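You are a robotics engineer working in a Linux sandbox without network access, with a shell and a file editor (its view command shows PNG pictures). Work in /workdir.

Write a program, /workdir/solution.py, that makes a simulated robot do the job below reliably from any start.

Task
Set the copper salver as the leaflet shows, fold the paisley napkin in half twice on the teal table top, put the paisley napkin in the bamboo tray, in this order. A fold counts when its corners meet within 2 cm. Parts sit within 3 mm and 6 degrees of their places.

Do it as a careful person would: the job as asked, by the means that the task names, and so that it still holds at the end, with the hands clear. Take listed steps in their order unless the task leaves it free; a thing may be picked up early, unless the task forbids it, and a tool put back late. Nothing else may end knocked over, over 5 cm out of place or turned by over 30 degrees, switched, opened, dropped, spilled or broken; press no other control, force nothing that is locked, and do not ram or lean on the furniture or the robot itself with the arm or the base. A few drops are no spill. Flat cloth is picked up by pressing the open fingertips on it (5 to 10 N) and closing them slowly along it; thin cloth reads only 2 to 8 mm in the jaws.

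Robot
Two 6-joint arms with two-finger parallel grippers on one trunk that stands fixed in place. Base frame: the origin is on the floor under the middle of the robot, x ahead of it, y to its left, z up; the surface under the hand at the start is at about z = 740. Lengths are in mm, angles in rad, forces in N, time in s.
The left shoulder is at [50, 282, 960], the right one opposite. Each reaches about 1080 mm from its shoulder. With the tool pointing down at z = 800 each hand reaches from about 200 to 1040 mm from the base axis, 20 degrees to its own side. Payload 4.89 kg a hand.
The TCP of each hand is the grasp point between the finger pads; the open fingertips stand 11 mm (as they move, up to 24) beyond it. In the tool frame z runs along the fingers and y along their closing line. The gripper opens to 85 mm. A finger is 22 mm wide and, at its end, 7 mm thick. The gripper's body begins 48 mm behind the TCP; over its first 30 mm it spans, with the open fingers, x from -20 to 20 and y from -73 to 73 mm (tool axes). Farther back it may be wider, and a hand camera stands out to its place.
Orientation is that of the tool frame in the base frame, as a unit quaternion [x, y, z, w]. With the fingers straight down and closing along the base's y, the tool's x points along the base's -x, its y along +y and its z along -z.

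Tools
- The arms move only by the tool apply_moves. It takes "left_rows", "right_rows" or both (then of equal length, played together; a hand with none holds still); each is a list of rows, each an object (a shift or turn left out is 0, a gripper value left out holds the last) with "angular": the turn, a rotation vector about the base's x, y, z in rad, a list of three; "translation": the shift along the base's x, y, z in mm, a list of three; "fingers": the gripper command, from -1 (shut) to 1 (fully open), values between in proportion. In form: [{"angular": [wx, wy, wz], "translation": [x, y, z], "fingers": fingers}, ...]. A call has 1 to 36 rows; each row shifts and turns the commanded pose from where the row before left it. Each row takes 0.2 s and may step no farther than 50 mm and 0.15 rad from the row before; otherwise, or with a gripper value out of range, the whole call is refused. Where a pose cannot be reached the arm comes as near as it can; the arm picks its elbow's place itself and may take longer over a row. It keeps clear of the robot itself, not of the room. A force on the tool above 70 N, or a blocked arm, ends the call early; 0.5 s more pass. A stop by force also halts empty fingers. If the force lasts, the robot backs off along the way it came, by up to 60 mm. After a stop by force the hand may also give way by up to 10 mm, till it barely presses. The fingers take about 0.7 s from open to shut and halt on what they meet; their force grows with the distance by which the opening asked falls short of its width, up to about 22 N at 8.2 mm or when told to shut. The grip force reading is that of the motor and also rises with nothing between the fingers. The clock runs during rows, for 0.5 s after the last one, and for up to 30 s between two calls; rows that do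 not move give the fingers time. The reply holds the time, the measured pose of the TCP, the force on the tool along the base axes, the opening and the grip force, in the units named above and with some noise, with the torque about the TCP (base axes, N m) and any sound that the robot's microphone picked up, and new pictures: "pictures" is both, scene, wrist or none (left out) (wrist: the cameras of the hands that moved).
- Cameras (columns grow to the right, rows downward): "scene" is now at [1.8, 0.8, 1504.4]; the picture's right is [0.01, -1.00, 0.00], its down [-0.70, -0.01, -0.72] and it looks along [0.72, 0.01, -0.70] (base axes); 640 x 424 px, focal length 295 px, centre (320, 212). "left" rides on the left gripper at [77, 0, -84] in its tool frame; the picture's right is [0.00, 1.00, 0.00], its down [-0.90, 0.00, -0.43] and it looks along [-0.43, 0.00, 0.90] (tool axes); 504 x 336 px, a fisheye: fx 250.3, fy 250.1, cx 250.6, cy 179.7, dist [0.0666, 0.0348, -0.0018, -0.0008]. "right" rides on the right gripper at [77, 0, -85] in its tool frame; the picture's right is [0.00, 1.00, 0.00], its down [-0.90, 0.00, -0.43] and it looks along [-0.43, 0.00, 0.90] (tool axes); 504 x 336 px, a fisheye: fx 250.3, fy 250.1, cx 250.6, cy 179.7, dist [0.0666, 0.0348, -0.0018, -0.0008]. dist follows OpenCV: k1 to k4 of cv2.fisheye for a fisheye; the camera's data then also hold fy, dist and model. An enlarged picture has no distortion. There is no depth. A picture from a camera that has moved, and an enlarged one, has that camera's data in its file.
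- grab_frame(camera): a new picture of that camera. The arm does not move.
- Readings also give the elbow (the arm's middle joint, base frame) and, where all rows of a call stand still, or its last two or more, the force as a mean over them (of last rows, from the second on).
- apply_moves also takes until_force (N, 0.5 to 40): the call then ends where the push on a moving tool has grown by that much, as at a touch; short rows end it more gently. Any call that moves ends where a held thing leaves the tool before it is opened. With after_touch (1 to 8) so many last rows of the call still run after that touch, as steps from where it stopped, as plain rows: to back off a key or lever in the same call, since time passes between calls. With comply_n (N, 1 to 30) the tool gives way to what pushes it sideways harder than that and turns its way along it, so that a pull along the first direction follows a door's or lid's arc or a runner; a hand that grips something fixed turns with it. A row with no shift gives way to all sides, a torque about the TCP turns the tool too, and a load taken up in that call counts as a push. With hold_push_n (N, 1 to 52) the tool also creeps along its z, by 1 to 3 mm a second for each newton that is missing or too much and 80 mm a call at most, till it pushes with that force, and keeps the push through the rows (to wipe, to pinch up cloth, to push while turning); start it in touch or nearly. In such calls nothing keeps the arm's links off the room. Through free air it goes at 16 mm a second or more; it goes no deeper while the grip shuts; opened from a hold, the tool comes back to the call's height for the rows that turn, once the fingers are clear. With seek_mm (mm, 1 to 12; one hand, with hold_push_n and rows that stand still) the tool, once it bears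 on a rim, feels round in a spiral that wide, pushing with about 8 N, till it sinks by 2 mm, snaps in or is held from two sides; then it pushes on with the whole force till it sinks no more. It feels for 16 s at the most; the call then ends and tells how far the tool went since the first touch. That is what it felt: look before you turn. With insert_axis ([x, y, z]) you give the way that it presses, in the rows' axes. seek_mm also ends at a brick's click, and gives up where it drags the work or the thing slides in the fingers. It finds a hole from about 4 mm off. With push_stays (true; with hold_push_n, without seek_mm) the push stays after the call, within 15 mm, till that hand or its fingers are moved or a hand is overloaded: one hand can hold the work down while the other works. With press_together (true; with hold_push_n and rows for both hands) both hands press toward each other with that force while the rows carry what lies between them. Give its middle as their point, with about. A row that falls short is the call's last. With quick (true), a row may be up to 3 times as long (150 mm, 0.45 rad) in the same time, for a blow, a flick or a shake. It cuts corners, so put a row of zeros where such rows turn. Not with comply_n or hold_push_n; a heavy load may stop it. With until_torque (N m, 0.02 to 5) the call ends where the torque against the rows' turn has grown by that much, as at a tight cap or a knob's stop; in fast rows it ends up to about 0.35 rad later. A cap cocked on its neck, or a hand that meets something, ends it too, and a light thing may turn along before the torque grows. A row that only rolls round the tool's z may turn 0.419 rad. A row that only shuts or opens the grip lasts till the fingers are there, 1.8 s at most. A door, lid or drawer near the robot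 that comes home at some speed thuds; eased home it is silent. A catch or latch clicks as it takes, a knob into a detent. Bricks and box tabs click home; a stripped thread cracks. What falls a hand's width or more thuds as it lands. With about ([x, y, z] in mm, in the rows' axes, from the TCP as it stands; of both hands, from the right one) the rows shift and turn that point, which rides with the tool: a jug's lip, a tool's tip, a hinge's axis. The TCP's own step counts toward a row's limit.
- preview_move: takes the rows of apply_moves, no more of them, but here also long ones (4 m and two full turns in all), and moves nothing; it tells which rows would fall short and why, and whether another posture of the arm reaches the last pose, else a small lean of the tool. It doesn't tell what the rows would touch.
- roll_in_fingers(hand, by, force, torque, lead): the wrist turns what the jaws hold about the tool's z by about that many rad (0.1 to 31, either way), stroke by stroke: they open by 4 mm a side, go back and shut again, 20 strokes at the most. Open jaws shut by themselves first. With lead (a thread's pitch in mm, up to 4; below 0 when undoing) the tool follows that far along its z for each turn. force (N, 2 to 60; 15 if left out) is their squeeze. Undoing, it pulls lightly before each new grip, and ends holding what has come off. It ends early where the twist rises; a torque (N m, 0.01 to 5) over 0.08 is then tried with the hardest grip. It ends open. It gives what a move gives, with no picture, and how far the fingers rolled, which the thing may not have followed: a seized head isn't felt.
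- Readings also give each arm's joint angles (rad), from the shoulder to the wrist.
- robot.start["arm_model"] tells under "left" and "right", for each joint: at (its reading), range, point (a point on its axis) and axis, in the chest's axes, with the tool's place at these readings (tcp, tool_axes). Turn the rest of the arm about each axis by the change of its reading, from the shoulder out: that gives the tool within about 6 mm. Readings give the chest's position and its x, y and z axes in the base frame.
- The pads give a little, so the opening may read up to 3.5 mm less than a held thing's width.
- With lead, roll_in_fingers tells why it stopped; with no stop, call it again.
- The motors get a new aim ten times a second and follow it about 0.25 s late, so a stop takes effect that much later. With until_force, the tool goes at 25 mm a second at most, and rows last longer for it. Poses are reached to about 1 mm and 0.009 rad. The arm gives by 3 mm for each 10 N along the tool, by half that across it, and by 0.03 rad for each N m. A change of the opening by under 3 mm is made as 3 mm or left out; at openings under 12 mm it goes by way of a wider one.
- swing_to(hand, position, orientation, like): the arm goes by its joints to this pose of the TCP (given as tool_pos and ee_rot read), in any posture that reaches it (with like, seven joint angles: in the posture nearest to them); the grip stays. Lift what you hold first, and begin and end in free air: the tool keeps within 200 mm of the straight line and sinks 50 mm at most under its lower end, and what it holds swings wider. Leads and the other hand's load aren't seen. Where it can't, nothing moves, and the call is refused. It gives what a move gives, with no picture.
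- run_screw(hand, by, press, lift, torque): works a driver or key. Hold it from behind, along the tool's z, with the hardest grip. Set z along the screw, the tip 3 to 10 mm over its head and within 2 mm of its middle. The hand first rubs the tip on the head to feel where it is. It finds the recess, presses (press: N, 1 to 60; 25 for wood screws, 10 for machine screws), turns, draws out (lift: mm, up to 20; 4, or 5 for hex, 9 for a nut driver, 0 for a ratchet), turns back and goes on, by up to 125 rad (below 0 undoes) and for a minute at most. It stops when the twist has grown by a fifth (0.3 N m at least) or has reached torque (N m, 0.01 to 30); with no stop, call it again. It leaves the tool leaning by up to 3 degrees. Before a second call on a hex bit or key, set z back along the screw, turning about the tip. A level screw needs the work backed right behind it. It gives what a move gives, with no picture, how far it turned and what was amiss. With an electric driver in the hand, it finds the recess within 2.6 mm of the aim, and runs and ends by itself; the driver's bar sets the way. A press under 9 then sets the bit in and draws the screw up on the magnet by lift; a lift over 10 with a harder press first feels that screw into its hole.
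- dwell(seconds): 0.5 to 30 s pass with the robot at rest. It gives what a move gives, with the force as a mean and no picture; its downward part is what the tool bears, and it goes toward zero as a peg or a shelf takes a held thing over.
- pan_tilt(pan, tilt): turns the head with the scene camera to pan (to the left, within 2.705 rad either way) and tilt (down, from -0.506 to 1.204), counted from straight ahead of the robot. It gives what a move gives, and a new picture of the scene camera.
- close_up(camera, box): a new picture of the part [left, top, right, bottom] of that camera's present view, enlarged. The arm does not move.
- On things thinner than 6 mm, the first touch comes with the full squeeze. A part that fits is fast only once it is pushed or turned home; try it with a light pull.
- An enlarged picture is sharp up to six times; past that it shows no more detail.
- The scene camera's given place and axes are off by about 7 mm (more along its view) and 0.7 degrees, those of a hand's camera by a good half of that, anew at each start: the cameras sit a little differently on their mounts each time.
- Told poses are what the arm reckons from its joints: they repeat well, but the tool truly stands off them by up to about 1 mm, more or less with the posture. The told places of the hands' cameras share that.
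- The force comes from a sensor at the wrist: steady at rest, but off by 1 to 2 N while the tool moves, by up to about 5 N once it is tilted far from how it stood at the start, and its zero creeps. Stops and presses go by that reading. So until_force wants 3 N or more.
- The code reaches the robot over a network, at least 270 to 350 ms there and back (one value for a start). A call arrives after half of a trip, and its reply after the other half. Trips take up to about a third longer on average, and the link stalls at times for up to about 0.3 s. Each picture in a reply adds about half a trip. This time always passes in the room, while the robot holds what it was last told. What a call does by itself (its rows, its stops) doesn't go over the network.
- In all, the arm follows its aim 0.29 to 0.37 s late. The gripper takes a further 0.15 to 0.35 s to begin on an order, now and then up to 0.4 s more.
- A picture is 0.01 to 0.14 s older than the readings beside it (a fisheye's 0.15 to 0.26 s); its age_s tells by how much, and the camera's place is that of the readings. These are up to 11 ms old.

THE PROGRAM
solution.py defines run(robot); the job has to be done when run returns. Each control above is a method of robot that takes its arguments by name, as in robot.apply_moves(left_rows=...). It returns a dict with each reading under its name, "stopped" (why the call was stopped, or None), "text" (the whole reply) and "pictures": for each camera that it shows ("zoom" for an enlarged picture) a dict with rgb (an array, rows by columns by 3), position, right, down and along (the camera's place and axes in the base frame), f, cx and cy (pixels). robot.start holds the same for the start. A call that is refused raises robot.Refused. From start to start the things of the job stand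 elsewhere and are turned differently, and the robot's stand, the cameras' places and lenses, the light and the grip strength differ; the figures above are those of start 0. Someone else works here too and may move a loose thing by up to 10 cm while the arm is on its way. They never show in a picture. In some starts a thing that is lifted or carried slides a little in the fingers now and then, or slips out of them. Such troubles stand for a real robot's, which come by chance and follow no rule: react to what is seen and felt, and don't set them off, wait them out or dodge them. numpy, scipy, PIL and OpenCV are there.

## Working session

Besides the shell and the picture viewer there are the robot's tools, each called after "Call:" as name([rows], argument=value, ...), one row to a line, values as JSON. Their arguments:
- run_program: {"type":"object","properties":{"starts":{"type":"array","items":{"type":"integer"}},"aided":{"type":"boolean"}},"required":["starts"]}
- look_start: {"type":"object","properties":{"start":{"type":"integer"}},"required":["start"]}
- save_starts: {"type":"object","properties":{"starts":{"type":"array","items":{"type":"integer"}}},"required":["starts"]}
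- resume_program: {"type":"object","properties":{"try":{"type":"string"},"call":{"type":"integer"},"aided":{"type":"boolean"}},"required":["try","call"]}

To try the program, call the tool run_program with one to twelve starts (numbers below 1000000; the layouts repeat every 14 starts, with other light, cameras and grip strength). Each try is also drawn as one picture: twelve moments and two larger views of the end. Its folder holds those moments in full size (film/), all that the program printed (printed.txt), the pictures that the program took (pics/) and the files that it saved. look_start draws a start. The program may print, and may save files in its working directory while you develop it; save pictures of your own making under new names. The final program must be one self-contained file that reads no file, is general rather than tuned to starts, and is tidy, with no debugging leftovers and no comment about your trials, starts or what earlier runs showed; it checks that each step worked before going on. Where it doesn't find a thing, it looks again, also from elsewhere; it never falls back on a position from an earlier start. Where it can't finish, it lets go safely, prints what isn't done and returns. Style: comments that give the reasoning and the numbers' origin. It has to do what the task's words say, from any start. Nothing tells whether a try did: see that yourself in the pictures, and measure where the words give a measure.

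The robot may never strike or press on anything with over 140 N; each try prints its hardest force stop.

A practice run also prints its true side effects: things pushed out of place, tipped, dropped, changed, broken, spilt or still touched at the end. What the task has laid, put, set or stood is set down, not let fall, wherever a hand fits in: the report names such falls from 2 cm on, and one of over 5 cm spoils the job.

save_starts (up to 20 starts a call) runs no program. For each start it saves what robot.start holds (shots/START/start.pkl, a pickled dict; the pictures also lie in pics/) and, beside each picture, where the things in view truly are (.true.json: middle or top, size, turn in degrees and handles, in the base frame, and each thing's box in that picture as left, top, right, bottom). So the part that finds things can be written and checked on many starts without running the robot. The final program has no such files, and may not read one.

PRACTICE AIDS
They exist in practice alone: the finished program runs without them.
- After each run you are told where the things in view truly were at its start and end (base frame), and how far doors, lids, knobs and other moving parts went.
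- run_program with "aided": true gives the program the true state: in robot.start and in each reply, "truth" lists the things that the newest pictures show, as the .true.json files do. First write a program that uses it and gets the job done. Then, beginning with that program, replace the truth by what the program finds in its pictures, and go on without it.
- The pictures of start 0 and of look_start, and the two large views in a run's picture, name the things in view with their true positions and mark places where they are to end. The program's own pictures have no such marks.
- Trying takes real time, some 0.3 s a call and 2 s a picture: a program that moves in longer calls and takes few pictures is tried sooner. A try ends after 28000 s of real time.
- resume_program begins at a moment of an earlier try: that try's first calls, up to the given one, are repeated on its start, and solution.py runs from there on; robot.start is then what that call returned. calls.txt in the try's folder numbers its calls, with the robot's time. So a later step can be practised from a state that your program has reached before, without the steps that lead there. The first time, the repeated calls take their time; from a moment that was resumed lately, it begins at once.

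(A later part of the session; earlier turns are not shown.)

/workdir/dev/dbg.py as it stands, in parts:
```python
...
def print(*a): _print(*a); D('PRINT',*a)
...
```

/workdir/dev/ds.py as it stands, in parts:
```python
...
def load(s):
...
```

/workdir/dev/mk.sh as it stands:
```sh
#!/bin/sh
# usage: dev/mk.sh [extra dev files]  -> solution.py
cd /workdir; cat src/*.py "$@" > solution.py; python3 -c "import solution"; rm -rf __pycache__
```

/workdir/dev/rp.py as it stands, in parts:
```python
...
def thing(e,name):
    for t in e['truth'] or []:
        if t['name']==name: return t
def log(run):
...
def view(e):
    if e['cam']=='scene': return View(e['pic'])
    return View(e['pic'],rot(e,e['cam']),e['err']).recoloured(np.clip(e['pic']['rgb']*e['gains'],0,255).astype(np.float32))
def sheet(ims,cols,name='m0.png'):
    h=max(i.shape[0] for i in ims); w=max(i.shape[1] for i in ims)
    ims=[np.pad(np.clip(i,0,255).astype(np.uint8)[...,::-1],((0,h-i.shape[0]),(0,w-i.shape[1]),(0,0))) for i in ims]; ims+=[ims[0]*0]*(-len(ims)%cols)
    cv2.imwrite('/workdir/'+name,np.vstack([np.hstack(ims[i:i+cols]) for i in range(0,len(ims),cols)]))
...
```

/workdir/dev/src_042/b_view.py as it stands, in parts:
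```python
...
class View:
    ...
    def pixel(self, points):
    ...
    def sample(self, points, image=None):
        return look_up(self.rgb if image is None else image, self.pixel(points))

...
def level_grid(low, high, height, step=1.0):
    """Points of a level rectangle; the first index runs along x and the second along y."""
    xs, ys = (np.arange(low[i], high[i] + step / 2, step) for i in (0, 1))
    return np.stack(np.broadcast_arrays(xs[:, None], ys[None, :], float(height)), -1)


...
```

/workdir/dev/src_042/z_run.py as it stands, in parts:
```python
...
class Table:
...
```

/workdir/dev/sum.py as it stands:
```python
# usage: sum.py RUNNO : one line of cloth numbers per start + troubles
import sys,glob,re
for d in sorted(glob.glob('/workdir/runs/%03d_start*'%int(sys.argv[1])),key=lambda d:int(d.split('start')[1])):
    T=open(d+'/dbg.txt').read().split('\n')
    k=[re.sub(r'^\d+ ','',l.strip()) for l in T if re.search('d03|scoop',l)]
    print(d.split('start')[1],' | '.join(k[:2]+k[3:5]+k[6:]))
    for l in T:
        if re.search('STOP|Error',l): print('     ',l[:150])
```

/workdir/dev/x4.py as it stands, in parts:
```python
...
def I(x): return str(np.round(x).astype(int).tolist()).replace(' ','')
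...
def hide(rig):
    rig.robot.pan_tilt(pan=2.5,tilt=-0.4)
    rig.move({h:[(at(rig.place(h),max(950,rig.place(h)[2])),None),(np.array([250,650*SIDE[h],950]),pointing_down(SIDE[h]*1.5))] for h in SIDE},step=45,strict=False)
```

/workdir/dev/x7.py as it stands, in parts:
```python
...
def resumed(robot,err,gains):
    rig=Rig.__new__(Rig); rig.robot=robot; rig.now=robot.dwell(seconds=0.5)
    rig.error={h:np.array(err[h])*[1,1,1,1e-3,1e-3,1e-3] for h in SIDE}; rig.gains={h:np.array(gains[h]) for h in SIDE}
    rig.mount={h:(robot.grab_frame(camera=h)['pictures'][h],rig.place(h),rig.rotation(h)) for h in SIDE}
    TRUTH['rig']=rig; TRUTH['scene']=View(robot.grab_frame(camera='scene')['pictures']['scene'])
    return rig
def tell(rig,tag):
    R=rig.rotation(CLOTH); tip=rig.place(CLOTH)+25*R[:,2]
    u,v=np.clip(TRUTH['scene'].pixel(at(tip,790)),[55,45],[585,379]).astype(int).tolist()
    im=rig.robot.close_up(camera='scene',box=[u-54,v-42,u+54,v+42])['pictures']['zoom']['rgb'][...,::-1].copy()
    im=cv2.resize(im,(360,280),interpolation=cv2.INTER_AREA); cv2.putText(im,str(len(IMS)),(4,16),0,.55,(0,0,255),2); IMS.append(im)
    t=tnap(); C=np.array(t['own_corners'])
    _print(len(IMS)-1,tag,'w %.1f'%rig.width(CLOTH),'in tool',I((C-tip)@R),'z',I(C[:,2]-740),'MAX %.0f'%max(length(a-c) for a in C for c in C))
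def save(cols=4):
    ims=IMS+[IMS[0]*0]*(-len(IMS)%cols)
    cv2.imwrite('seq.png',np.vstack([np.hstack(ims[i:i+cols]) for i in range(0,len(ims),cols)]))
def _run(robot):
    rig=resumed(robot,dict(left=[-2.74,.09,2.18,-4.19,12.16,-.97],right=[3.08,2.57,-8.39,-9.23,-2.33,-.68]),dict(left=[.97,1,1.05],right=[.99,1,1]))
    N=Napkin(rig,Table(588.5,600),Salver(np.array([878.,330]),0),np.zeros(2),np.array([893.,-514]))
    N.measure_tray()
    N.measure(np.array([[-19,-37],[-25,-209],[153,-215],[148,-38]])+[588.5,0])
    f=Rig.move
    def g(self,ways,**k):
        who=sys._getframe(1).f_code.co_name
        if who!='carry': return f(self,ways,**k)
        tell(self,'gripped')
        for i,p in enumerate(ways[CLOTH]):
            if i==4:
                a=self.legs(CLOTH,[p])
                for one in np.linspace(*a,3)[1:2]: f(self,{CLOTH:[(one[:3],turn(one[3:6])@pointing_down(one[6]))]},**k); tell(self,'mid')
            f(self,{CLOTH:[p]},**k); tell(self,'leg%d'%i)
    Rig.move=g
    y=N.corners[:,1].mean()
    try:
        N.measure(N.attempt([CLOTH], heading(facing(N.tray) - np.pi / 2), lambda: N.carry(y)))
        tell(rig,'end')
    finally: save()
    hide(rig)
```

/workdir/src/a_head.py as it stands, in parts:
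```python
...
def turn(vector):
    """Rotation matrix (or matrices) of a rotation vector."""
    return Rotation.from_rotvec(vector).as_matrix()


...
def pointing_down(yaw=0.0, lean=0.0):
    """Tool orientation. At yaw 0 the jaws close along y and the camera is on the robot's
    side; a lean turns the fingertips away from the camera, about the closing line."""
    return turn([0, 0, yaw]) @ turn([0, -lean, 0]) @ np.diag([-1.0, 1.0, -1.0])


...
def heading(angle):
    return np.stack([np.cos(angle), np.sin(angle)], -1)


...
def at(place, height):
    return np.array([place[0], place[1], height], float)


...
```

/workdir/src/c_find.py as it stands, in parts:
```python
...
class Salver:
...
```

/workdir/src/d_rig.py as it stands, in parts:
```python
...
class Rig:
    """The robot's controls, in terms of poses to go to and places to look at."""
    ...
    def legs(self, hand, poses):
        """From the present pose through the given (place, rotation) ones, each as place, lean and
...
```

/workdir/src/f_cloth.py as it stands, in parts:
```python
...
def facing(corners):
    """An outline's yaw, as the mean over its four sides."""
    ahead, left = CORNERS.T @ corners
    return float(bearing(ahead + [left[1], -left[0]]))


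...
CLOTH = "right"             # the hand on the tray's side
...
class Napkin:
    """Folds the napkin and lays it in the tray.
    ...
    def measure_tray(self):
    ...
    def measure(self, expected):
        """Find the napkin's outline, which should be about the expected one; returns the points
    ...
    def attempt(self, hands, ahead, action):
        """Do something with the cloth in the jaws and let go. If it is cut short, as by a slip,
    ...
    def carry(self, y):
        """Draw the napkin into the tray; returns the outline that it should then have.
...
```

View /workdir/m0.png

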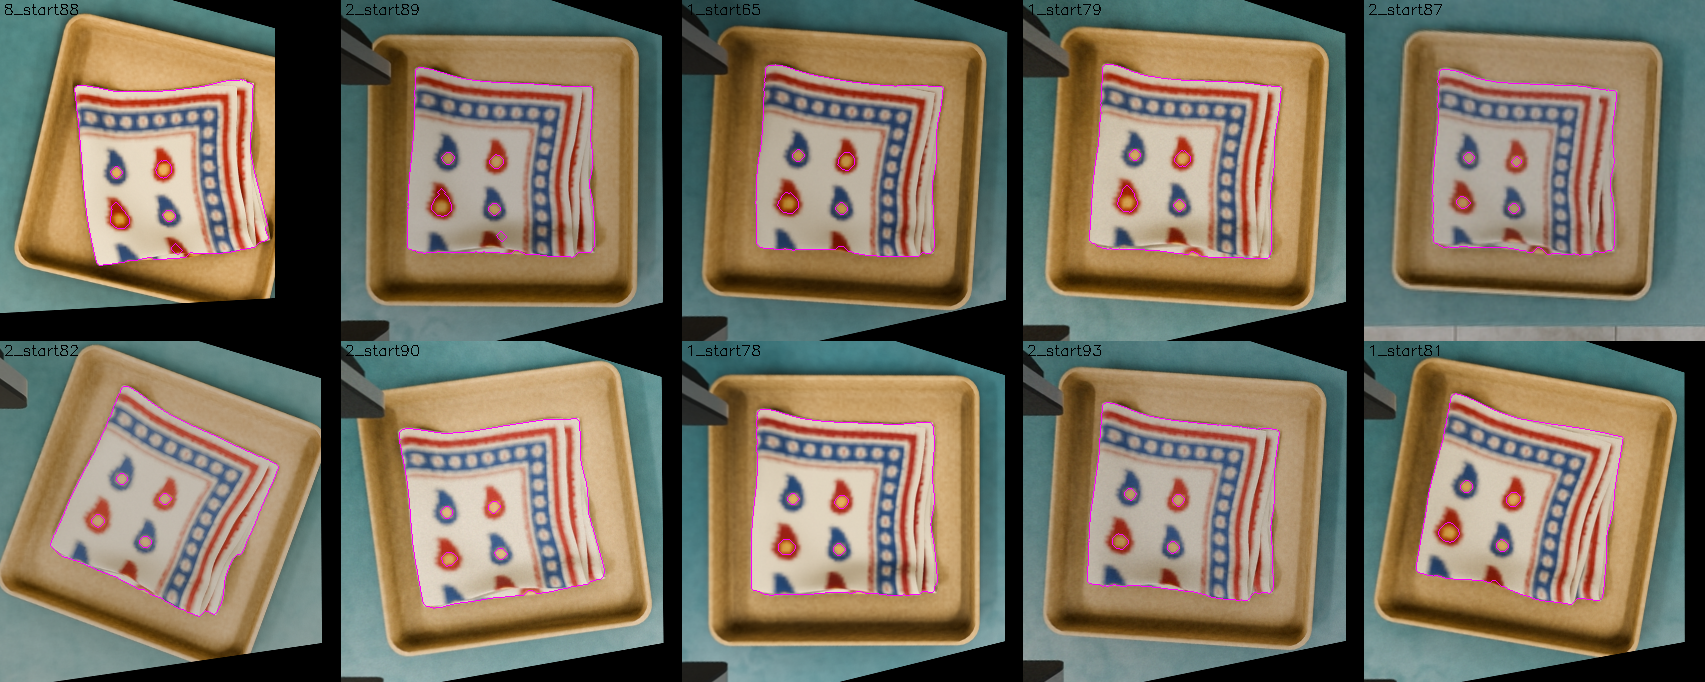

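```bash
cd /workdir && python3 - <<'E'
import pickle
R=pickle.load(open('/tmp/h3b.pkl','rb'))
for r in sorted([r for r in R if r[0]=='glass' and 0.25<r[3]<0.5],key=lambda r:r[3]): print([round(x,2) if isinstance(x,float) else x for x in r])
for r in R:
    if r[0]=='lid' and 0.4<r[3]<0.6: print(r)
E
grep -n "examine" dev/x6.py | head
```

```text
['glass', None, None, np.float64(0.27), True, np.float64(4.49), np.float64(16.02), None, 'None', 'start11', 958]
['glass', None, None, np.float64(0.33), True, np.float64(4.8), np.float64(16.49), None, 'None', 'start11', 526]
['glass', None, None, np.float64(0.37), True, np.float64(0.0), np.float64(15.6), None, 'None', 'start11', 589]
['glass', 0, 14.0, np.float64(0.38), True, np.float64(0.61), np.float64(15.45), np.float64(0.83), 'None', 'start11', 520]
['glass', 0, 0.0, np.float64(0.43), True, np.float64(0.43), np.float64(1.55), np.float64(1.39), "('[820,365,820]', 0)", 'start10', 447]
['glass', 0, 14.0, np.float64(0.44), True, np.float64(0.96), np.float64(16.26), np.float64(1.57), "('[845,137,834]', 0)", 'start11', 384]
['glass', 0, 0.0, np.float64(0.49), True, np.float64(0.0), np.float64(0.0), np.float64(0.95), "('[743,458,820]', 0)", 'start10', 512]
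('lid', 0, 36.5, np.float64(0.55112927061607), True, np.float64(0.42971834634874595), np.float64(37.899845313225114), np.float64(1.4001153282128491), "('[912,181,788]', 0)", 'start11', 112)
('lid', None, None, np.float64(0.47124276032991297), False, np.float64(0.8594366926958406), np.float64(34.74938126160146), None, 'None', '_start8', 112)
24:spy_method(TeaSet,'examine',lambda s,r,k,g:D(TRUTH['n'],'examine',k.name,I(g),None if r is None else (I(r.place),int(np.degrees(r.tilt)))))
```

Call:
run_program(starts=[94,95,96,97,98,99,100,101,102,103,104,105], aided=true)

```text
start 94: the program ran to its end; ended at 290 s after 114 calls; force stops 0; side effects: none; picture: runs/049_start94/film.png
truly, at the start (base frame, mm): glass holder middle [786.0, 558.0, 760.0], turned -169.0 degrees; guest glass middle [700.0, 456.0, 780.0], turned 104.0 degrees; glass holder middle [771.0, 351.0, 760.0], turned 91.0 degrees; guest glass middle [687.0, 372.0, 780.0], turned -85.0 degrees; sugar pot middle [767.0, 257.0, 760.0], turned 94.0 degrees; sugar pot lid middle [681.0, 287.0, 755.0], turned -115.0 degrees; paisley napkin middle [880.0, 20.0, 740.0], its own corners [[705.0, 199.0, 741.0], [705.0, -144.0, 741.0], [1046.0, -151.0, 741.0], [1046.0, 192.0, 741.0]], 100% lying open; teal table top top [1013.0, 50.0, 740.0], turned -90.0 degrees; guest basket top [913.0, -329.0, 745.0], turned -79.0 degrees; bamboo tray middle [913.0, -329.0, 754.0], turned -79.0 degrees; copper salver middle [928.0, 380.0, 746.0], turned -90.0 degrees
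truly, at the end (base frame, mm): guest glass middle [700.0, 456.0, 780.0], turned 104.0 degrees; glass holder middle [771.0, 351.0, 760.0], turned 91.0 degrees; guest glass middle [687.0, 372.0, 780.0], turned -85.0 degrees; sugar pot middle [767.0, 257.0, 760.0], turned 94.0 degrees; sugar pot lid middle [681.0, 287.0, 755.0], turned -115.0 degrees; paisley napkin middle [908.0, -329.0, 749.0], its own corners [[1005.0, -397.0, 748.0], [1009.0, -388.0, 748.0], [1007.0, -391.0, 746.0], [995.0, -387.0, 749.0]], 27% lying open; teal table top top [1013.0, 50.0, 740.0], turned -90.0 degrees; guest basket top [913.0, -329.0, 745.0], turned -79.0 degrees

start 95: the program ran to its end; ended at 291 s after 112 calls; force stops 0; side effects: none; picture: runs/049_start95/film.png
truly, at the start (base frame, mm): glass holder middle [687.0, 423.0, 760.0], turned 91.0 degrees; guest glass middle [826.0, 379.0, 780.0], turned 127.0 degrees; glass holder middle [670.0, 179.0, 760.0], turned 77.0 degrees; guest glass middle [721.0, 315.0, 780.0], turned -89.0 degrees; sugar pot middle [735.0, 83.0, 760.0], turned -92.0 degrees; sugar pot lid middle [648.0, 69.0, 755.0], turned -90.0 degrees; paisley napkin middle [819.0, -131.0, 740.0], its own corners [[630.0, 33.0, 741.0], [658.0, -309.0, 741.0], [999.0, -288.0, 741.0], [971.0, 54.0, 741.0]], 100% lying open; teal table top top [963.0, -150.0, 740.0], turned -90.0 degrees; guest basket top [791.0, -551.0, 745.0], turned -100.0 degrees; copper salver middle [878.0, 180.0, 746.0], turned -90.0 degrees; bamboo tray middle [791.0, -551.0, 754.0], turned -100.0 degrees
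truly, at the end (base frame, mm): glass holder middle [670.0, 179.0, 760.0], turned 77.0 degrees; guest glass middle [721.0, 315.0, 780.0], turned -89.0 degrees; sugar pot middle [735.0, 83.0, 760.0], turned -92.0 degrees; sugar pot lid middle [648.0, 69.0, 755.0], turned -90.0 degrees; paisley napkin middle [794.0, -549.0, 749.0], its own corners [[866.0, -644.0, 748.0], [869.0, -638.0, 747.0], [867.0, -639.0, 746.0], [855.0, -633.0, 749.0]], 27% lying open; teal table top top [963.0, -150.0, 740.0], turned -90.0 degrees; guest basket top [791.0, -551.0, 745.0], turned -100.0 degrees

start 96: the program ran to its end; ended at 294 s after 114 calls; force stops 0; side effects: none; picture: runs/049_start96/film.png
truly, at the start (base frame, mm): glass holder middle [813.0, 332.0, 760.0], turned 154.0 degrees; guest glass middle [792.0, 436.0, 780.0], turned 169.0 degrees; glass holder middle [735.0, 219.0, 760.0], turned 89.0 degrees; guest glass middle [645.0, 157.0, 780.0], turned -143.0 degrees; sugar pot middle [738.0, 95.0, 760.0], turned 10.0 degrees; sugar pot lid middle [688.0, 311.0, 755.0], turned 112.0 degrees; paisley napkin middle [854.0, -165.0, 740.0], its own corners [[674.0, 9.0, 741.0], [683.0, -334.0, 741.0], [1025.0, -332.0, 741.0], [1016.0, 11.0, 741.0]], 100% lying open; teal table top top [963.0, -150.0, 740.0], turned -90.0 degrees; guest basket top [831.0, -522.0, 745.0], turned -110.0 degrees; copper salver middle [878.0, 180.0, 746.0], turned -90.0 degrees; bamboo tray middle [831.0, -522.0, 754.0], turned -110.0 degrees
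truly, at the end (base frame, mm): glass holder middle [735.0, 219.0, 760.0], turned 89.0 degrees; guest glass middle [645.0, 157.0, 780.0], turned -143.0 degrees; sugar pot middle [738.0, 95.0, 760.0], turned 10.0 degrees; sugar pot lid middle [688.0, 311.0, 755.0], turned 112.0 degrees; paisley napkin middle [831.0, -525.0, 749.0], its own corners [[883.0, -636.0, 748.0], [877.0, -626.0, 747.0], [878.0, -629.0, 746.0], [885.0, -622.0, 749.0]], 27% lying open; teal table top top [963.0, -150.0, 740.0], turned -90.0 degrees; guest basket top [831.0, -522.0, 745.0], turned -110.0 degrees

start 97: the program ran to its end; ended at 287 s after 112 calls; force stops 0; side effects: none; picture: runs/049_start97/film.png
truly, at the start (base frame, mm): glass holder middle [893.0, 524.0, 760.0], turned 155.0 degrees; guest glass middle [688.0, 351.0, 780.0], turned -88.0 degrees; glass holder middle [792.0, 409.0, 760.0], turned 171.0 degrees; guest glass middle [730.0, 264.0, 780.0], turned 105.0 degrees; sugar pot middle [788.0, 170.0, 760.0], turned -106.0 degrees; sugar pot lid middle [697.0, 166.0, 755.0], turned -118.0 degrees; paisley napkin middle [889.0, -87.0, 740.0], its own corners [[711.0, 89.0, 741.0], [717.0, -254.0, 741.0], [1058.0, -255.0, 741.0], [1052.0, 88.0, 741.0]], 100% lying open; teal table top top [1013.0, -50.0, 740.0], turned -90.0 degrees; guest basket top [930.0, -466.0, 745.0], turned -95.0 degrees
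truly, at the end (base frame, mm): guest glass middle [688.0, 351.0, 780.0], turned -88.0 degrees; guest glass middle [730.0, 264.0, 780.0], turned 105.0 degrees; sugar pot middle [788.0, 170.0, 760.0], turned -106.0 degrees; sugar pot lid middle [697.0, 166.0, 755.0], turned -118.0 degrees; paisley napkin middle [917.0, -461.0, 749.0], its own corners [[995.0, -554.0, 748.0], [986.0, -546.0, 747.0], [991.0, -548.0, 746.0], [993.0, -542.0, 749.0]], 27% lying open; teal table top top [1013.0, -50.0, 740.0], turned -90.0 degrees; guest basket top [930.0, -466.0, 745.0], turned -95.0 degrees

start 98: the program ran to its end; ended at 295 s after 114 calls; force stops 0; side effects: none; picture: runs/049_start98/film.png
truly, at the start (base frame, mm): glass holder middle [730.0, 412.0, 760.0], turned 16.0 degrees; guest glass middle [853.0, 381.0, 780.0], turned 100.0 degrees; glass holder middle [740.0, 170.0, 760.0], turned 85.0 degrees; guest glass middle [657.0, 194.0, 780.0], turned -88.0 degrees; sugar pot middle [726.0, 67.0, 760.0], turned 111.0 degrees; sugar pot lid middle [628.0, 111.0, 755.0], turned 106.0 degrees; paisley napkin middle [830.0, -179.0, 740.0], its own corners [[651.0, -4.0, 741.0], [658.0, -347.0, 741.0], [1000.0, -347.0, 741.0], [993.0, -3.0, 741.0]], 100% lying open; teal table top top [963.0, -150.0, 740.0], turned -90.0 degrees; guest basket top [866.0, -507.0, 745.0], turned -89.0 degrees
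truly, at the end (base frame, mm): glass holder middle [740.0, 170.0, 760.0], turned 85.0 degrees; guest glass middle [657.0, 194.0, 780.0], turned -88.0 degrees; sugar pot middle [726.0, 67.0, 760.0], turned 111.0 degrees; sugar pot lid middle [628.0, 111.0, 755.0], turned 106.0 degrees; paisley napkin middle [866.0, -505.0, 749.0], its own corners [[952.0, -588.0, 748.0], [946.0, -585.0, 747.0], [953.0, -586.0, 746.0], [947.0, -577.0, 749.0]], 28% lying open; teal table top top [963.0, -150.0, 740.0], turned -90.0 degrees; guest basket top [866.0, -507.0, 745.0], turned -89.0 degrees

start 99: the program ran to its end; ended at 285 s after 111 calls; force stops 0; side effects: none; picture: runs/049_start99/film.png
truly, at the start (base frame, mm): glass holder middle [898.0, 386.0, 760.0], turned 142.0 degrees; guest glass middle [674.0, 375.0, 780.0], turned -159.0 degrees; glass holder middle [738.0, 134.0, 760.0], turned 89.0 degrees; guest glass middle [645.0, 181.0, 780.0], turned 70.0 degrees; sugar pot middle [747.0, 46.0, 760.0], turned -88.0 degrees; sugar pot lid middle [646.0, 69.0, 755.0], turned -104.0 degrees; paisley napkin middle [814.0, -178.0, 740.0], its own corners [[626.0, -13.0, 741.0], [652.0, -355.0, 741.0], [993.0, -336.0, 741.0], [966.0, 5.0, 741.0]], 100% lying open; teal table top top [963.0, -150.0, 740.0], turned -90.0 degrees; guest basket top [765.0, -528.0, 745.0], turned -79.0 degrees; bamboo tray middle [765.0, -528.0, 754.0], turned -79.0 degrees; copper salver middle [878.0, 180.0, 746.0], turned -90.0 degrees
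truly, at the end (base frame, mm): glass holder middle [738.0, 134.0, 760.0], turned 89.0 degrees; guest glass middle [645.0, 181.0, 780.0], turned 70.0 degrees; sugar pot middle [747.0, 46.0, 760.0], turned -88.0 degrees; sugar pot lid middle [646.0, 69.0, 755.0], turned -104.0 degrees; paisley napkin middle [765.0, -527.0, 749.0], its own corners [[861.0, -600.0, 748.0], [852.0, -598.0, 747.0], [852.0, -601.0, 746.0], [854.0, -589.0, 749.0]], 27% lying open; teal table top top [963.0, -150.0, 740.0], turned -90.0 degrees; guest basket top [765.0, -528.0, 745.0], turned -79.0 degrees

start 100: the program ran to its end; ended at 502 s after 190 calls; force stops 0; side effects: none; picture: runs/049_start100/film.png
truly, at the start (base frame, mm): glass holder middle [760.0, 402.0, 760.0], turned 39.0 degrees; guest glass middle [638.0, 257.0, 780.0], turned 109.0 degrees; glass holder middle [730.0, 264.0, 760.0], turned 115.0 degrees; guest glass middle [718.0, 495.0, 780.0], turned 66.0 degrees; sugar pot middle [729.0, 101.0, 760.0], turned -82.0 degrees; sugar pot lid middle [637.0, 122.0, 755.0], turned -25.0 degrees; paisley napkin middle [826.0, -108.0, 740.0], its own corners [[644.0, 64.0, 741.0], [658.0, -280.0, 741.0], [999.0, -272.0, 741.0], [985.0, 71.0, 741.0]], 100% lying open; teal table top top [963.0, -100.0, 740.0], turned -90.0 degrees; guest basket top [911.0, -446.0, 745.0], turned -105.0 degrees; bamboo tray middle [911.0, -446.0, 754.0], turned -105.0 degrees; copper salver middle [878.0, 230.0, 746.0], turned -90.0 degrees
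truly, at the end (base frame, mm): guest glass middle [638.0, 257.0, 780.0], turned 109.0 degrees; glass holder middle [730.0, 264.0, 760.0], turned 115.0 degrees; sugar pot middle [729.0, 101.0, 760.0], turned -82.0 degrees; sugar pot lid middle [637.0, 122.0, 755.0], turned -25.0 degrees; paisley napkin middle [894.0, -441.0, 750.0], its own corners [[979.0, -521.0, 746.0], [938.0, -537.0, 753.0], [948.0, -492.0, 746.0], [982.0, -514.0, 749.0]], 28% lying open; teal table top top [963.0, -100.0, 740.0], turned -90.0 degrees; guest basket top [911.0, -446.0, 745.0], turned -105.0 degrees
Again: the jaws missed the napkin's edge
Again: the jaws missed the napkin's edge
Again: the jaws missed the napkin's edge
Again: the napkin's edge was not caught
Again: the jaws missed the napkin's edge

start 101: the program ran to its end; ended at 288 s after 113 calls; force stops 0; side effects: none; picture: runs/049_start101/film.png
truly, at the start (base frame, mm): glass holder middle [829.0, 556.0, 760.0], turned -104.0 degrees; guest glass middle [721.0, 548.0, 780.0], turned -74.0 degrees; glass holder middle [794.0, 395.0, 760.0], turned 116.0 degrees; guest glass middle [685.0, 387.0, 780.0], turned -90.0 degrees; sugar pot middle [790.0, 289.0, 760.0], turned -95.0 degrees; sugar pot lid middle [687.0, 315.0, 755.0], turned -89.0 degrees; paisley napkin middle [902.0, 22.0, 740.0], its own corners [[716.0, 190.0, 741.0], [738.0, -153.0, 741.0], [1079.0, -139.0, 741.0], [1057.0, 204.0, 741.0]], 100% lying open; teal table top top [1013.0, 50.0, 740.0], turned -90.0 degrees; guest basket top [794.0, -310.0, 745.0], turned -93.0 degrees; copper salver middle [928.0, 380.0, 746.0], turned -90.0 degrees; bamboo tray middle [794.0, -310.0, 754.0], turned -93.0 degrees
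truly, at the end (base frame, mm): glass holder middle [794.0, 395.0, 760.0], turned 116.0 degrees; guest glass middle [685.0, 387.0, 780.0], turned -90.0 degrees; sugar pot middle [790.0, 289.0, 760.0], turned -95.0 degrees; sugar pot lid middle [687.0, 315.0, 755.0], turned -89.0 degrees; paisley napkin middle [803.0, -333.0, 750.0], its own corners [[878.0, -426.0, 749.0], [871.0, -421.0, 748.0], [849.0, -418.0, 746.0], [877.0, -414.0, 752.0]], 26% lying open; teal table top top [1013.0, 50.0, 740.0], turned -90.0 degrees; guest basket top [820.0, -323.0, 745.0], turned -98.0 degrees

start 102: the program ran to its end; ended at 294 s after 112 calls; force stops 0; side effects: none; picture: runs/049_start102/film.png
truly, at the start (base frame, mm): glass holder middle [809.0, 417.0, 760.0], turned -174.0 degrees; guest glass middle [634.0, 338.0, 780.0], turned -35.0 degrees; glass holder middle [749.0, 235.0, 760.0], turned 101.0 degrees; guest glass middle [668.0, 218.0, 780.0], turned -112.0 degrees; sugar pot middle [744.0, 107.0, 760.0], turned 123.0 degrees; sugar pot lid middle [642.0, 70.0, 755.0], turned -75.0 degrees; paisley napkin middle [855.0, -157.0, 740.0], its own corners [[676.0, 18.0, 741.0], [684.0, -325.0, 741.0], [1025.0, -325.0, 741.0], [1018.0, 19.0, 741.0]], 100% lying open; teal table top top [963.0, -150.0, 740.0], turned -90.0 degrees; guest basket top [893.0, -513.0, 745.0], turned -103.0 degrees; copper salver middle [878.0, 180.0, 746.0], turned -90.0 degrees
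truly, at the end (base frame, mm): glass holder middle [749.0, 235.0, 760.0], turned 101.0 degrees; guest glass middle [668.0, 218.0, 780.0], turned -112.0 degrees; sugar pot middle [744.0, 107.0, 760.0], turned 123.0 degrees; sugar pot lid middle [642.0, 70.0, 755.0], turned -75.0 degrees; paisley napkin middle [893.0, -512.0, 749.0], its own corners [[961.0, -612.0, 748.0], [953.0, -606.0, 747.0], [957.0, -608.0, 746.0], [961.0, -598.0, 749.0]], 27% lying open; teal table top top [963.0, -150.0, 740.0], turned -90.0 degrees; guest basket top [893.0, -513.0, 745.0], turned -103.0 degrees

start 103: the program ran to its end; ended at 295 s after 117 calls; force stops 0; side effects: none; picture: runs/049_start103/film.png
truly, at the start (base frame, mm): glass holder middle [881.0, 468.0, 760.0], turned 50.0 degrees; guest glass middle [641.0, 350.0, 780.0], turned -92.0 degrees; glass holder middle [733.0, 305.0, 760.0], turned 88.0 degrees; guest glass middle [659.0, 516.0, 780.0], turned 135.0 degrees; sugar pot middle [742.0, 187.0, 760.0], turned -117.0 degrees; sugar pot lid middle [635.0, 200.0, 755.0], turned -88.0 degrees; paisley napkin middle [858.0, -87.0, 740.0], its own corners [[676.0, 85.0, 741.0], [690.0, -259.0, 741.0], [1031.0, -251.0, 741.0], [1017.0, 92.0, 741.0]], 100% lying open; teal table top top [963.0, -50.0, 740.0], turned -90.0 degrees; guest basket top [783.0, -419.0, 745.0], turned -91.0 degrees; copper salver middle [878.0, 280.0, 746.0], turned -90.0 degrees
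truly, at the end (base frame, mm): guest glass middle [641.0, 350.0, 780.0], turned -92.0 degrees; glass holder middle [733.0, 305.0, 760.0], turned 88.0 degrees; sugar pot middle [742.0, 187.0, 760.0], turned -117.0 degrees; sugar pot lid middle [635.0, 200.0, 755.0], turned -88.0 degrees; paisley napkin middle [782.0, -423.0, 754.0], its own corners [[865.0, -508.0, 762.0], [861.0, -501.0, 755.0], [856.0, -505.0, 753.0], [861.0, -493.0, 770.0]], 21% lying open; teal table top top [963.0, -50.0, 740.0], turned -90.0 degrees; guest basket top [798.0, -425.0, 745.0], turned -94.0 degrees
TROUBLE the napkin was not found in the shape that it should have

start 104: the program ran to its end; ended at 294 s after 114 calls; force stops 0; side effects: none; picture: runs/049_start104/film.png
truly, at the start (base frame, mm): glass holder middle [686.0, 448.0, 760.0], turned 107.0 degrees; guest glass middle [783.0, 547.0, 780.0], turned 114.0 degrees; glass holder middle [751.0, 348.0, 760.0], turned 87.0 degrees; guest glass middle [631.0, 284.0, 780.0], turned -144.0 degrees; sugar pot middle [748.0, 164.0, 760.0], turned -95.0 degrees; sugar pot lid middle [658.0, 193.0, 755.0], turned -97.0 degrees; paisley napkin middle [788.0, -70.0, 740.0], its own corners [[606.0, 102.0, 741.0], [620.0, -241.0, 741.0], [961.0, -235.0, 741.0], [947.0, 109.0, 741.0]], 100% lying open; teal table top top [963.0, -50.0, 740.0], turned -90.0 degrees; guest basket top [875.0, -435.0, 745.0], turned -82.0 degrees; bamboo tray middle [875.0, -435.0, 754.0], turned -82.0 degrees; copper salver middle [878.0, 280.0, 746.0], turned -90.0 degrees
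truly, at the end (base frame, mm): glass holder middle [751.0, 348.0, 760.0], turned 87.0 degrees; guest glass middle [631.0, 284.0, 780.0], turned -144.0 degrees; sugar pot middle [748.0, 164.0, 760.0], turned -95.0 degrees; sugar pot lid middle [658.0, 193.0, 755.0], turned -97.0 degrees; paisley napkin middle [873.0, -436.0, 749.0], its own corners [[971.0, -504.0, 748.0], [970.0, -497.0, 747.0], [972.0, -500.0, 746.0], [962.0, -493.0, 749.0]], 27% lying open; teal table top top [963.0, -50.0, 740.0], turned -90.0 degrees; guest basket top [875.0, -435.0, 745.0], turned -82.0 degrees

start 105: the program ran to its end; ended at 290 s after 114 calls; force stops 0; side effects: none; picture: runs/049_start105/film.png
truly, at the start (base frame, mm): glass holder middle [840.0, 344.0, 760.0], turned 57.0 degrees; guest glass middle [735.0, 287.0, 780.0], turned 101.0 degrees; glass holder middle [782.0, 180.0, 760.0], turned 93.0 degrees; guest glass middle [703.0, 195.0, 780.0], turned 4.0 degrees; sugar pot middle [795.0, 90.0, 760.0], turned -89.0 degrees; sugar pot lid middle [706.0, 84.0, 755.0], turned 101.0 degrees; paisley napkin middle [853.0, -172.0, 740.0], its own corners [[674.0, 3.0, 741.0], [682.0, -341.0, 741.0], [1023.0, -339.0, 741.0], [1015.0, 4.0, 741.0]], 100% lying open; teal table top top [1013.0, -150.0, 740.0], turned -90.0 degrees; guest basket top [883.0, -508.0, 745.0], turned -93.0 degrees; bamboo tray middle [883.0, -508.0, 754.0], turned -93.0 degrees; copper salver middle [928.0, 180.0, 746.0], turned -90.0 degrees
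truly, at the end (base frame, mm): guest glass middle [735.0, 287.0, 780.0], turned 101.0 degrees; glass holder middle [782.0, 180.0, 760.0], turned 93.0 degrees; guest glass middle [703.0, 195.0, 780.0], turned 4.0 degrees; sugar pot middle [795.0, 90.0, 760.0], turned -89.0 degrees; sugar pot lid middle [706.0, 84.0, 755.0], turned 101.0 degrees; paisley napkin middle [881.0, -509.0, 749.0], its own corners [[966.0, -595.0, 748.0], [955.0, -591.0, 747.0], [959.0, -593.0, 746.0], [963.0, -583.0, 749.0]], 27% lying open; teal table top top [1013.0, -150.0, 740.0], turned -90.0 degrees; guest basket top [883.0, -508.0, 745.0], turned -93.0 degrees
```

```bash
cd /workdir && python3 dev/sum.py 49 | cut -c1-260; for s in 100 101 103; do echo == $s; awk '/^tray/{c++} c>=2' runs/049_start$s/dbg.txt | cut -c1-170 | head -60; done
```

```text
94 scoop [1.7, 1.9] | d03 [10,0] d12 [1,2] | scoop [1.9, 1.9] | d03 [10,8] d12 [-3,1] d32 [1,-11] MAX 15 | scoop [4.3] | d03 [10,-10] d12 [2,3] d32 [-12,4] MAX 14
95 scoop [2.0, 2.0] | d03 [10,0] d12 [-1,3] | scoop [2.8, 2.4] | d03 [5,12] d12 [-2,-1] d32 [4,-13] MAX 14 | scoop [4.4] | d03 [11,-11] d12 [2,1] d32 [-12,6] MAX 16
96 scoop [1.5, 1.5] | d03 [5,0] d12 [-6,2] | scoop [2.1, 2.1] | d03 [10,4] d12 [-3,-5] d32 [2,-1] MAX 17 | scoop [3.9] | d03 [-2,-14] d12 [-1,3] d32 [7,7] MAX 14
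97 scoop [1.5, 1.5] | d03 [3,0] d12 [-8,3] | scoop [2.0, 2.0] | d03 [8,4] d12 [-3,-8] d32 [2,-2] MAX 16 | scoop [4.1] | d03 [2,-12] d12 [-5,2] d32 [2,6] MAX 12
98 scoop [1.6, 1.6] | d03 [5,-1] d12 [-9,1] | scoop [2.0, 2.0] | d03 [6,6] d12 [0,-9] d32 [-2,-6] MAX 10 | scoop [4.4] | d03 [5,-11] d12 [-7,1] d32 [-6,9] MAX 12
99 scoop [1.6, 1.6] | d03 [6,0] d12 [-4,3] | scoop [2.3, 2.1] | d03 [10,6] d12 [-4,-2] d32 [-5,0] MAX 12 | scoop [3.6] | d03 [7,-11] d12 [0,3] d32 [2,12] MAX 13
      90 STOP stopped in row 4 (right hand): the held thing left the tool; the commanded pose is now the lay_in_tray/turn_left/drag/withdraw/move/play
100 scoop [1.6, 1.6] | d03 [-1,3] d12 [-5,4] | d03 [1,2] d12 [-3,-6] | d03 [1,2] d12 [-3,-6] | d03 [1,2] d12 [-3,-6] | d03 [1,3] d12 [-3,-6] | scoop [1.9, 1.9] | d03 [4,3] d12 [-5,-5] d32 [-51,30] MAX 59 | d03 [-5,-3] d12 [3,6] d32 [52,-25] MAX 58 | scoop [3.8
101 scoop [1.6, 1.6] | d03 [6,0] d12 [-8,1] | scoop [1.9, 1.9] | d03 [7,5] d12 [-1,-7] d32 [3,-3] MAX 14 | scoop [3.5] | d03 [1,-12] d12 [22,-3] d32 [28,4] MAX 30
102 scoop [1.6, 1.6] | d03 [2,1] d12 [-6,4] | scoop [1.9, 1.9] | d03 [10,4] d12 [-3,-6] d32 [-3,-1] MAX 13 | scoop [3.5] | d03 [0,-14] d12 [-4,2] d32 [4,10] MAX 14
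103 scoop [1.5, 1.9] | d03 [11,-1] d12 [2,2] | scoop [1.9, 1.9] | d03 [5,11] d12 [-3,2] d32 [0,-6] MAX 12 | scoop [3.7]
104 scoop [1.6, 1.6] | d03 [8,-2] d12 [-5,1] | scoop [1.9, 1.9] | d03 [10,7] d12 [-1,-5] d32 [1,-11] MAX 13 | scoop [3.5] | d03 [9,-11] d12 [-2,3] d32 [-10,7] MAX 14
105 scoop [1.6, 1.6] | d03 [4,0] d12 [-6,2] | scoop [1.9, 2.4] | d03 [9,4] d12 [-2,-5] d32 [-3,2] MAX 14 | scoop [4.0] | d03 [3,-12] d12 [-4,2] d32 [4,10] MAX 12
== 100
tray [911,-445] err [0,1] 0
162 seen [[0,91],[19,-77],[211,-76],[168,86]] T [[65,-107],[21,-73],[18,-79],[70,-104]] top 48
   d03 [-5,-3] d12 [3,6] d32 [52,-25] MAX 58
170 seen [[-39,97],[20,-101],[168,-86],[129,96]] T [[20,-104],[-20,-67],[-23,-72],[25,-102]] top 39
176 seen [[-39,113],[-14,-88],[135,-96],[128,91]] T [[-12,-91],[-37,-49],[-25,-56],[-7,-90]] top 35
180 scoop [3.8]
186 seen [[201,-485],[390,-519],[417,-370],[233,-345]] T [[390,-521],[349,-537],[359,-492],[393,-514]] top 36
   d03 [-3,-7] d12 [-10,-45] d32 [34,-22] MAX 50
tray [911,-445] err [0,1] 0
== 101
tray [794,-309] err [0,1] 0
94 seen [[17,52],[14,-122],[189,-126],[184,54]] T [[14,-124],[26,-114],[24,-122],[21,-118]] top 34
   d03 [-7,-6] d12 [2,8] d32 [-3,4] MAX 16
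100 seen [[-25,45],[-27,-125],[148,-132],[142,49]] T [[-27,-129],[-15,-119],[-16,-127],[-20,-123]] top 33
104 scoop [3.5]
109 seen [[76,-408],[240,-426],[250,-251],[93,-235]] T [[240,-426],[233,-421],[211,-418],[239,-414]] top 42
   d03 [1,-12] d12 [22,-3] d32 [28,4] MAX 30
tray [818,-324] err [-2,-1] -1
== 103
tray [783,-421] err [0,-2] 1
94 seen [[16,-66],[10,-236],[186,-243],[181,-58]] T [[10,-238],[18,-235],[14,-233],[16,-227]] top 32
   d03 [-6,-11] d12 [3,-2] d32 [1,6] MAX 13
100 seen [[-21,-78],[-27,-243],[149,-251],[144,-68]] T [[-28,-246],[-20,-243],[-22,-241],[-22,-235]] top 32
104 scoop [3.7]
PRINT TROUBLE the napkin was not found in the shape that it should have
```

```bash
cd /workdir && awk '/^tray/{c++} c==1' runs/049_start100/dbg.txt | cut -c1-170 | head -60; python3 - <<'E'
exec(open('/workdir/dev/rp.py').read())
ims=[]
for run,ns in (('049_start101',None),('049_start103',None)):
    L=log(run); es=[e for e in L if e['tag'].endswith('measure') and e['n']>104][:1]
    for e in es:
        t=thing(e,'guest basket'); c=np.array(t['top'][:2]); print(run,e['n'],t['top'],t['yaw'])
        ims.append(view(e).sample(level_grid(c-170,c+170,745,0.8))[::-1,::-1])
L=log('049_start100')
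for e in [e for e in L if e['tag'].endswith('measure') and 55<e['n']<160]:
    print(e['n'],e['tag'])
    ims.append(view(e).sample(level_grid((540,-200),(960,220),742,1))[::-1,::-1])
sheet(ims[:2]+ims[2:5]+ims[-3:],4)
E
```

```text
tray [911,-445] err [0,1] 0
43 seen [[55,65],[69,-277],[410,-272],[396,61]] T [[55,64],[69,-280],[410,-272],[396,71]] top 2
49 seen [[-29,91],[-23,-248],[318,-252],[312,89]] T [[-22,96],[-21,-247],[319,-253],[316,90]] top 2
53 scoop [1.6, 1.6]
55 far l [215,78] exp [9,-11] 1.6
56 far r [202,-260] exp [-10,-8] T [[14,96],[14,-246],[204,-262],[216,81]] 1.6
61 seen [[55,94],[35,-256],[203,-260],[215,84]] T [[215,84],[199,-258],[204,-262],[216,81]] top 19
   top [214,81] [197,-253]
   d03 [-1,3] d12 [-5,4]
67 seen [[63,48],[18,-111],[357,-180],[364,-14]] T [[63,47],[359,-18],[364,-13],[61,46]] top 23
   d03 [2,1] d12 [-5,-5]
73 seen [[11,22],[-23,-144],[322,-163],[295,2]] T [[10,21],[293,-3],[296,2],[9,20]] top 32
79 seen [[9,19],[-32,-148],[313,-163],[280,1]] T [[10,19],[278,-4],[281,2],[9,18]] top 39
85 seen [[10,18],[-35,-151],[310,-161],[270,2]] T [[10,18],[268,-4],[271,2],[9,17]] top 40
91 seen [[10,16],[-40,-154],[305,-160],[261,1]] T [[11,16],[259,-4],[262,2],[10,14]] top 43
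97 seen [[11,14],[-41,-157],[304,-160],[256,1]] T [[11,14],[254,-4],[257,2],[10,13]] top 45
103 seen [[11,13],[-44,-157],[301,-161],[253,0]] T [[12,13],[251,-5],[254,1],[11,12]] top 46
PRINT Again: the jaws missed the napkin's edge
111 seen [[11,14],[-45,-158],[300,-162],[254,0]] T [[11,14],[251,-6],[254,0],[10,12]] top 46
   d03 [1,2] d12 [-3,-6]
PRINT Again: the jaws missed the napkin's edge
119 seen [[10,13],[-45,-158],[300,-162],[254,-1]] T [[11,14],[251,-6],[254,0],[10,12]] top 45
   d03 [1,2] d12 [-3,-6]
PRINT Again: the jaws missed the napkin's edge
127 seen [[9,13],[-46,-158],[299,-163],[254,-2]] T [[9,13],[251,-6],[254,0],[8,11]] top 45
   d03 [1,2] d12 [-3,-6]
PRINT Again: the napkin's edge was not caught
131 seen [[8,13],[-44,-159],[301,-161],[253,0]] T [[9,13],[251,-6],[254,0],[8,11]] top 45
   d03 [1,2] d12 [-3,-6]
PRINT Again: the jaws missed the napkin's edge
139 seen [[10,12],[-46,-159],[299,-163],[255,0]] T [[4,13],[252,-6],[255,0],[3,10]] top 43
   d03 [1,3] d12 [-3,-6]
143 scoop [1.9, 1.9]
145 far l [149,0] exp [0,0] 1.6
146 far r [193,-163] exp [0,0] T [[21,12],[206,-37],[211,-32],[18,9]] 1.9
153 seen [[21,-7],[41,-187],[209,-198],[209,-32]] T [[164,1],[206,-37],[211,-32],[160,-2]] top 30
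   top [161,-7] [182,-183]
   d03 [4,3] d12 [-5,-5] d32 [-51,30] MAX 59
049_start101 109 [820.0, -323.0, 745.0] -98.0
049_start103 109 [798.0, -425.0, 745.0] -94.0
61 61 g/measure
67 67 g/measure
73 73 g/measure
79 79 g/measure
85 85 g/measure
91 91 g/measure
97 97 g/measure
103 103 g/measure
111 111 g/measure
119 119 g/measure
127 127 g/measure
131 131 g/measure
139 139 g/measure
151 151 g/measure
153 153 g/measure
```

View /workdir/m0.png

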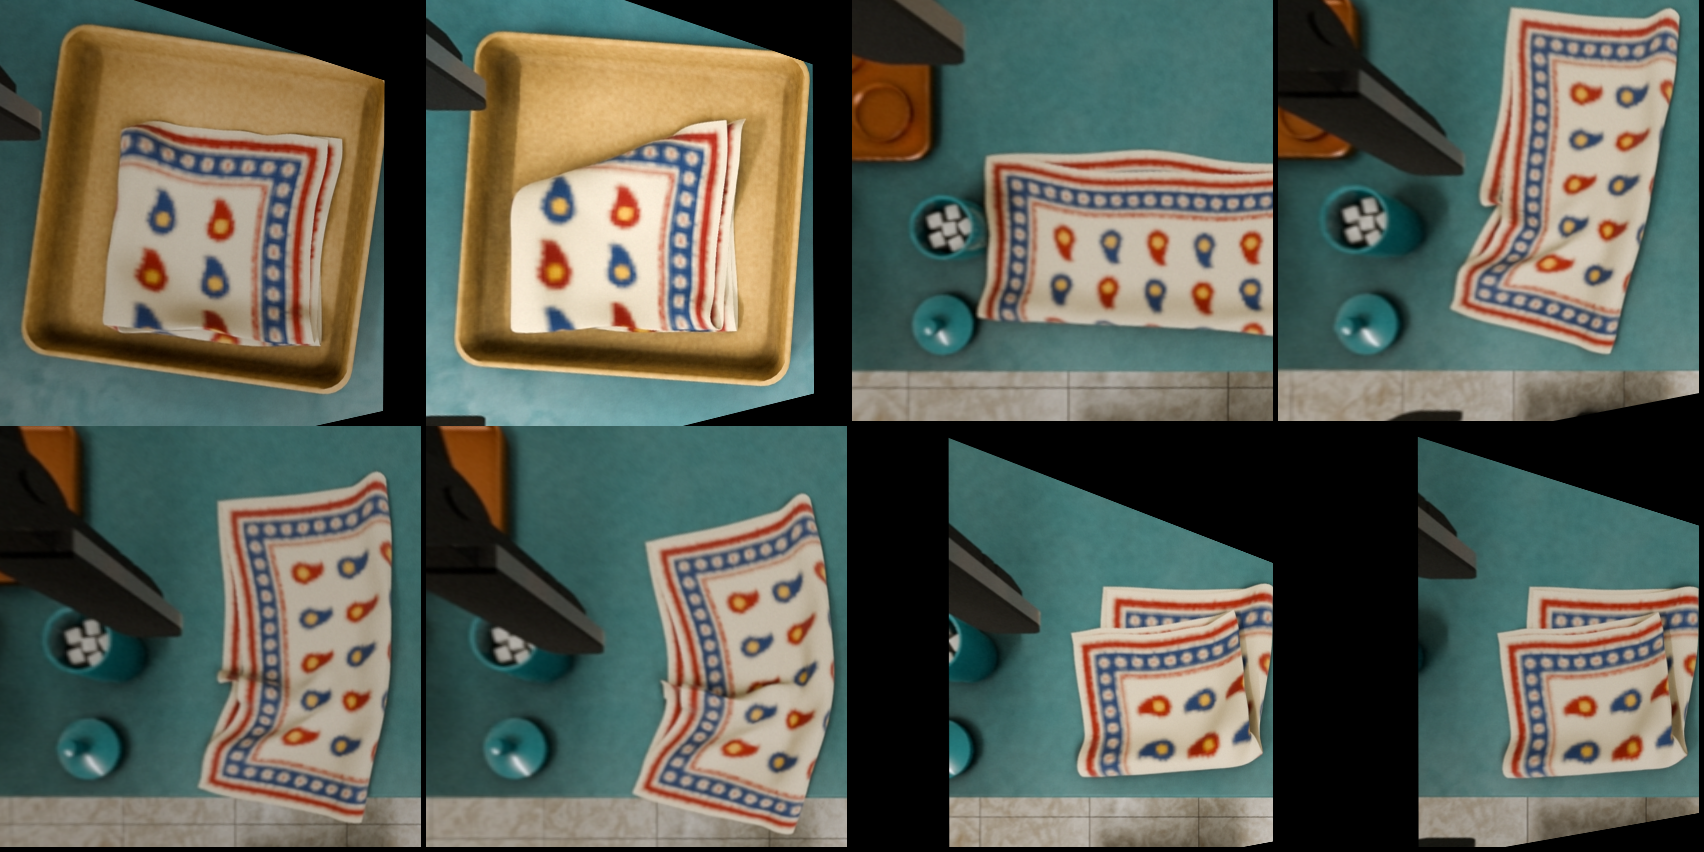

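```bash
cd /workdir && cat > dev/bed.py <<'E'
# usage: bed.py RUN CALL -> dev/bedcfg.py for x7.py
import sys,re
T=open('/workdir/runs/%s/dbg.txt'%sys.argv[1]).read(); n=int(sys.argv[2])
v=lambda s:[float(x) for x in s.split()]
cal={m[1]:(v(m[2]),v(m[3])) for m in re.finditer(r'calib (\w+) \[([^]]*)\] \[([^]]*)\]',T)}
br=float(re.search(r'brink ([\d.]+)',T)[1]); tray=eval(re.search(r'tray (\S+)',T)[1])
seen=[eval(m[2]) for m in re.finditer(r'(\d+) seen (\S+)',T) if int(m[1])<=n][-1]
open('/workdir/dev/bedcfg.py','w').write('CFG=%r\n'%dict(err={h:c[0] for h,c in cal.items()},gains={h:c[1] for h,c in cal.items()},brink=br,tray=tray,seen=seen))
E
python3 - <<'E'
p='/workdir/dev/x7.py'; s=open(p).read()
a=s.index('def _run(robot):')
s=s[:a]+'''def _run(robot):
    rig=resumed(robot,CFG['err'],CFG['gains']); o=[CFG['brink'],0]
    N=Napkin(rig,Table(CFG['brink'],600),Salver(np.array([878.,330]),0),np.zeros(2),np.array(CFG['tray'],float))
    N.measure_tray()
    N.measure(np.array(CFG['seen'])+o)
    f=Rig.move
    def g(self,ways,**k):
        who=sys._getframe(1).f_code.co_name
        if who!='carry': return f(self,ways,**k)
        for i,p in enumerate(ways[CLOTH]):
            if i in SPLIT:
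                a=self.legs(CLOTH,[p])
                for one in np.linspace(*a,4)[1:3]: f(self,{CLOTH:[(one[:3],turn(one[3:6])@pointing_down(one[6]))]},**k); tell(self,'mid')
            f(self,{CLOTH:[p]},**k)
            if i: tell(self,'leg%d'%i)
    Rig.move=g
    y=N.corners[:,1].mean()+SHIFT
    try:
        N.measure(N.attempt([CLOTH], heading(facing(N.tray) - np.pi / 2), lambda: N.carry(y)))
        tell(rig,'end')
    finally: save()
    hide(rig)
SPLIT=(2,3); SHIFT=0
'''
s=s.replace("""'in tool',I((C-tip)@R),'z',I(C[:,2]-740),""","""'tip',I(tip),'tray',[I(np.array(t['top'][:2])) for t in TRUTH['t'] if t['name']=='guest basket'],""")
s=s.replace("pixel(at(tip,790))","pixel(at(tip+[20,50,0],770))")
open(p,'w').write(s)
E
python3 dev/bed.py 049_start103 100; dev/mk.sh dev/dbg.py dev/x4.py dev/x7.py dev/bedcfg.py
```

```text
(no output)
```

Call:
resume_program(try="049_start103", call=100, aided=true)

```text
start 103: the program ran to its end; ended at 310 s after 36 calls; force stops 0; side effects: none; picture: runs/050_start103/film.png
truly, at the start (base frame, mm): glass holder middle [881.0, 468.0, 760.0], turned 50.0 degrees; guest glass middle [641.0, 350.0, 780.0], turned -92.0 degrees; glass holder middle [733.0, 305.0, 760.0], turned 88.0 degrees; guest glass middle [659.0, 516.0, 780.0], turned 135.0 degrees; sugar pot middle [742.0, 187.0, 760.0], turned -117.0 degrees; sugar pot lid middle [635.0, 200.0, 755.0], turned -88.0 degrees; paisley napkin middle [858.0, -87.0, 740.0], its own corners [[676.0, 85.0, 741.0], [690.0, -259.0, 741.0], [1031.0, -251.0, 741.0], [1017.0, 92.0, 741.0]], 100% lying open; teal table top top [963.0, -50.0, 740.0], turned -90.0 degrees; guest basket top [783.0, -419.0, 745.0], turned -91.0 degrees; copper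 salver middle [878.0, 280.0, 746.0], turned -90.0 degrees
truly, at the end (base frame, mm): glass holder middle [881.0, 468.0, 760.0], turned 50.0 degrees; guest glass middle [641.0, 350.0, 780.0], turned -92.0 degrees; glass holder middle [733.0, 305.0, 760.0], turned 88.0 degrees; guest glass middle [659.0, 516.0, 780.0], turned 135.0 degrees; sugar pot middle [742.0, 187.0, 760.0], turned -117.0 degrees; sugar pot lid middle [635.0, 200.0, 755.0], turned -88.0 degrees; paisley napkin middle [782.0, -423.0, 758.0], its own corners [[869.0, -500.0, 764.0], [863.0, -495.0, 753.0], [855.0, -500.0, 748.0], [858.0, -490.0, 769.0]], 20% lying open; guest basket top [785.0, -420.0, 745.0], turned -91.0 degrees
0 leg1 w 3.0 tip [591,-273,779] tray ['[783,-419]'] MAX 12
1 mid w 3.0 tip [627,-291,783] tray ['[783,-419]'] MAX 13
2 mid w 3.0 tip [663,-309,787] tray ['[785,-420]'] MAX 16
3 leg2 w 3.0 tip [699,-326,792] tray ['[785,-420]'] MAX 17
4 mid w 3.0 tip [738,-366,793] tray ['[785,-420]'] MAX 18
5 mid w 3.0 tip [778,-406,794] tray ['[785,-420]'] MAX 17
6 leg3 w 3.0 tip [817,-444,795] tray ['[785,-420]'] MAX 22
7 leg4 w 3.0 tip [837,-465,764] tray ['[785,-420]'] MAX 28
8 end w 85.1 tip [760,-414,897] tray ['[785,-420]'] MAX 23
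```

```bash
cd /workdir; cp runs/050_start103/seq.png m0.png
```

```text
(no output)
```

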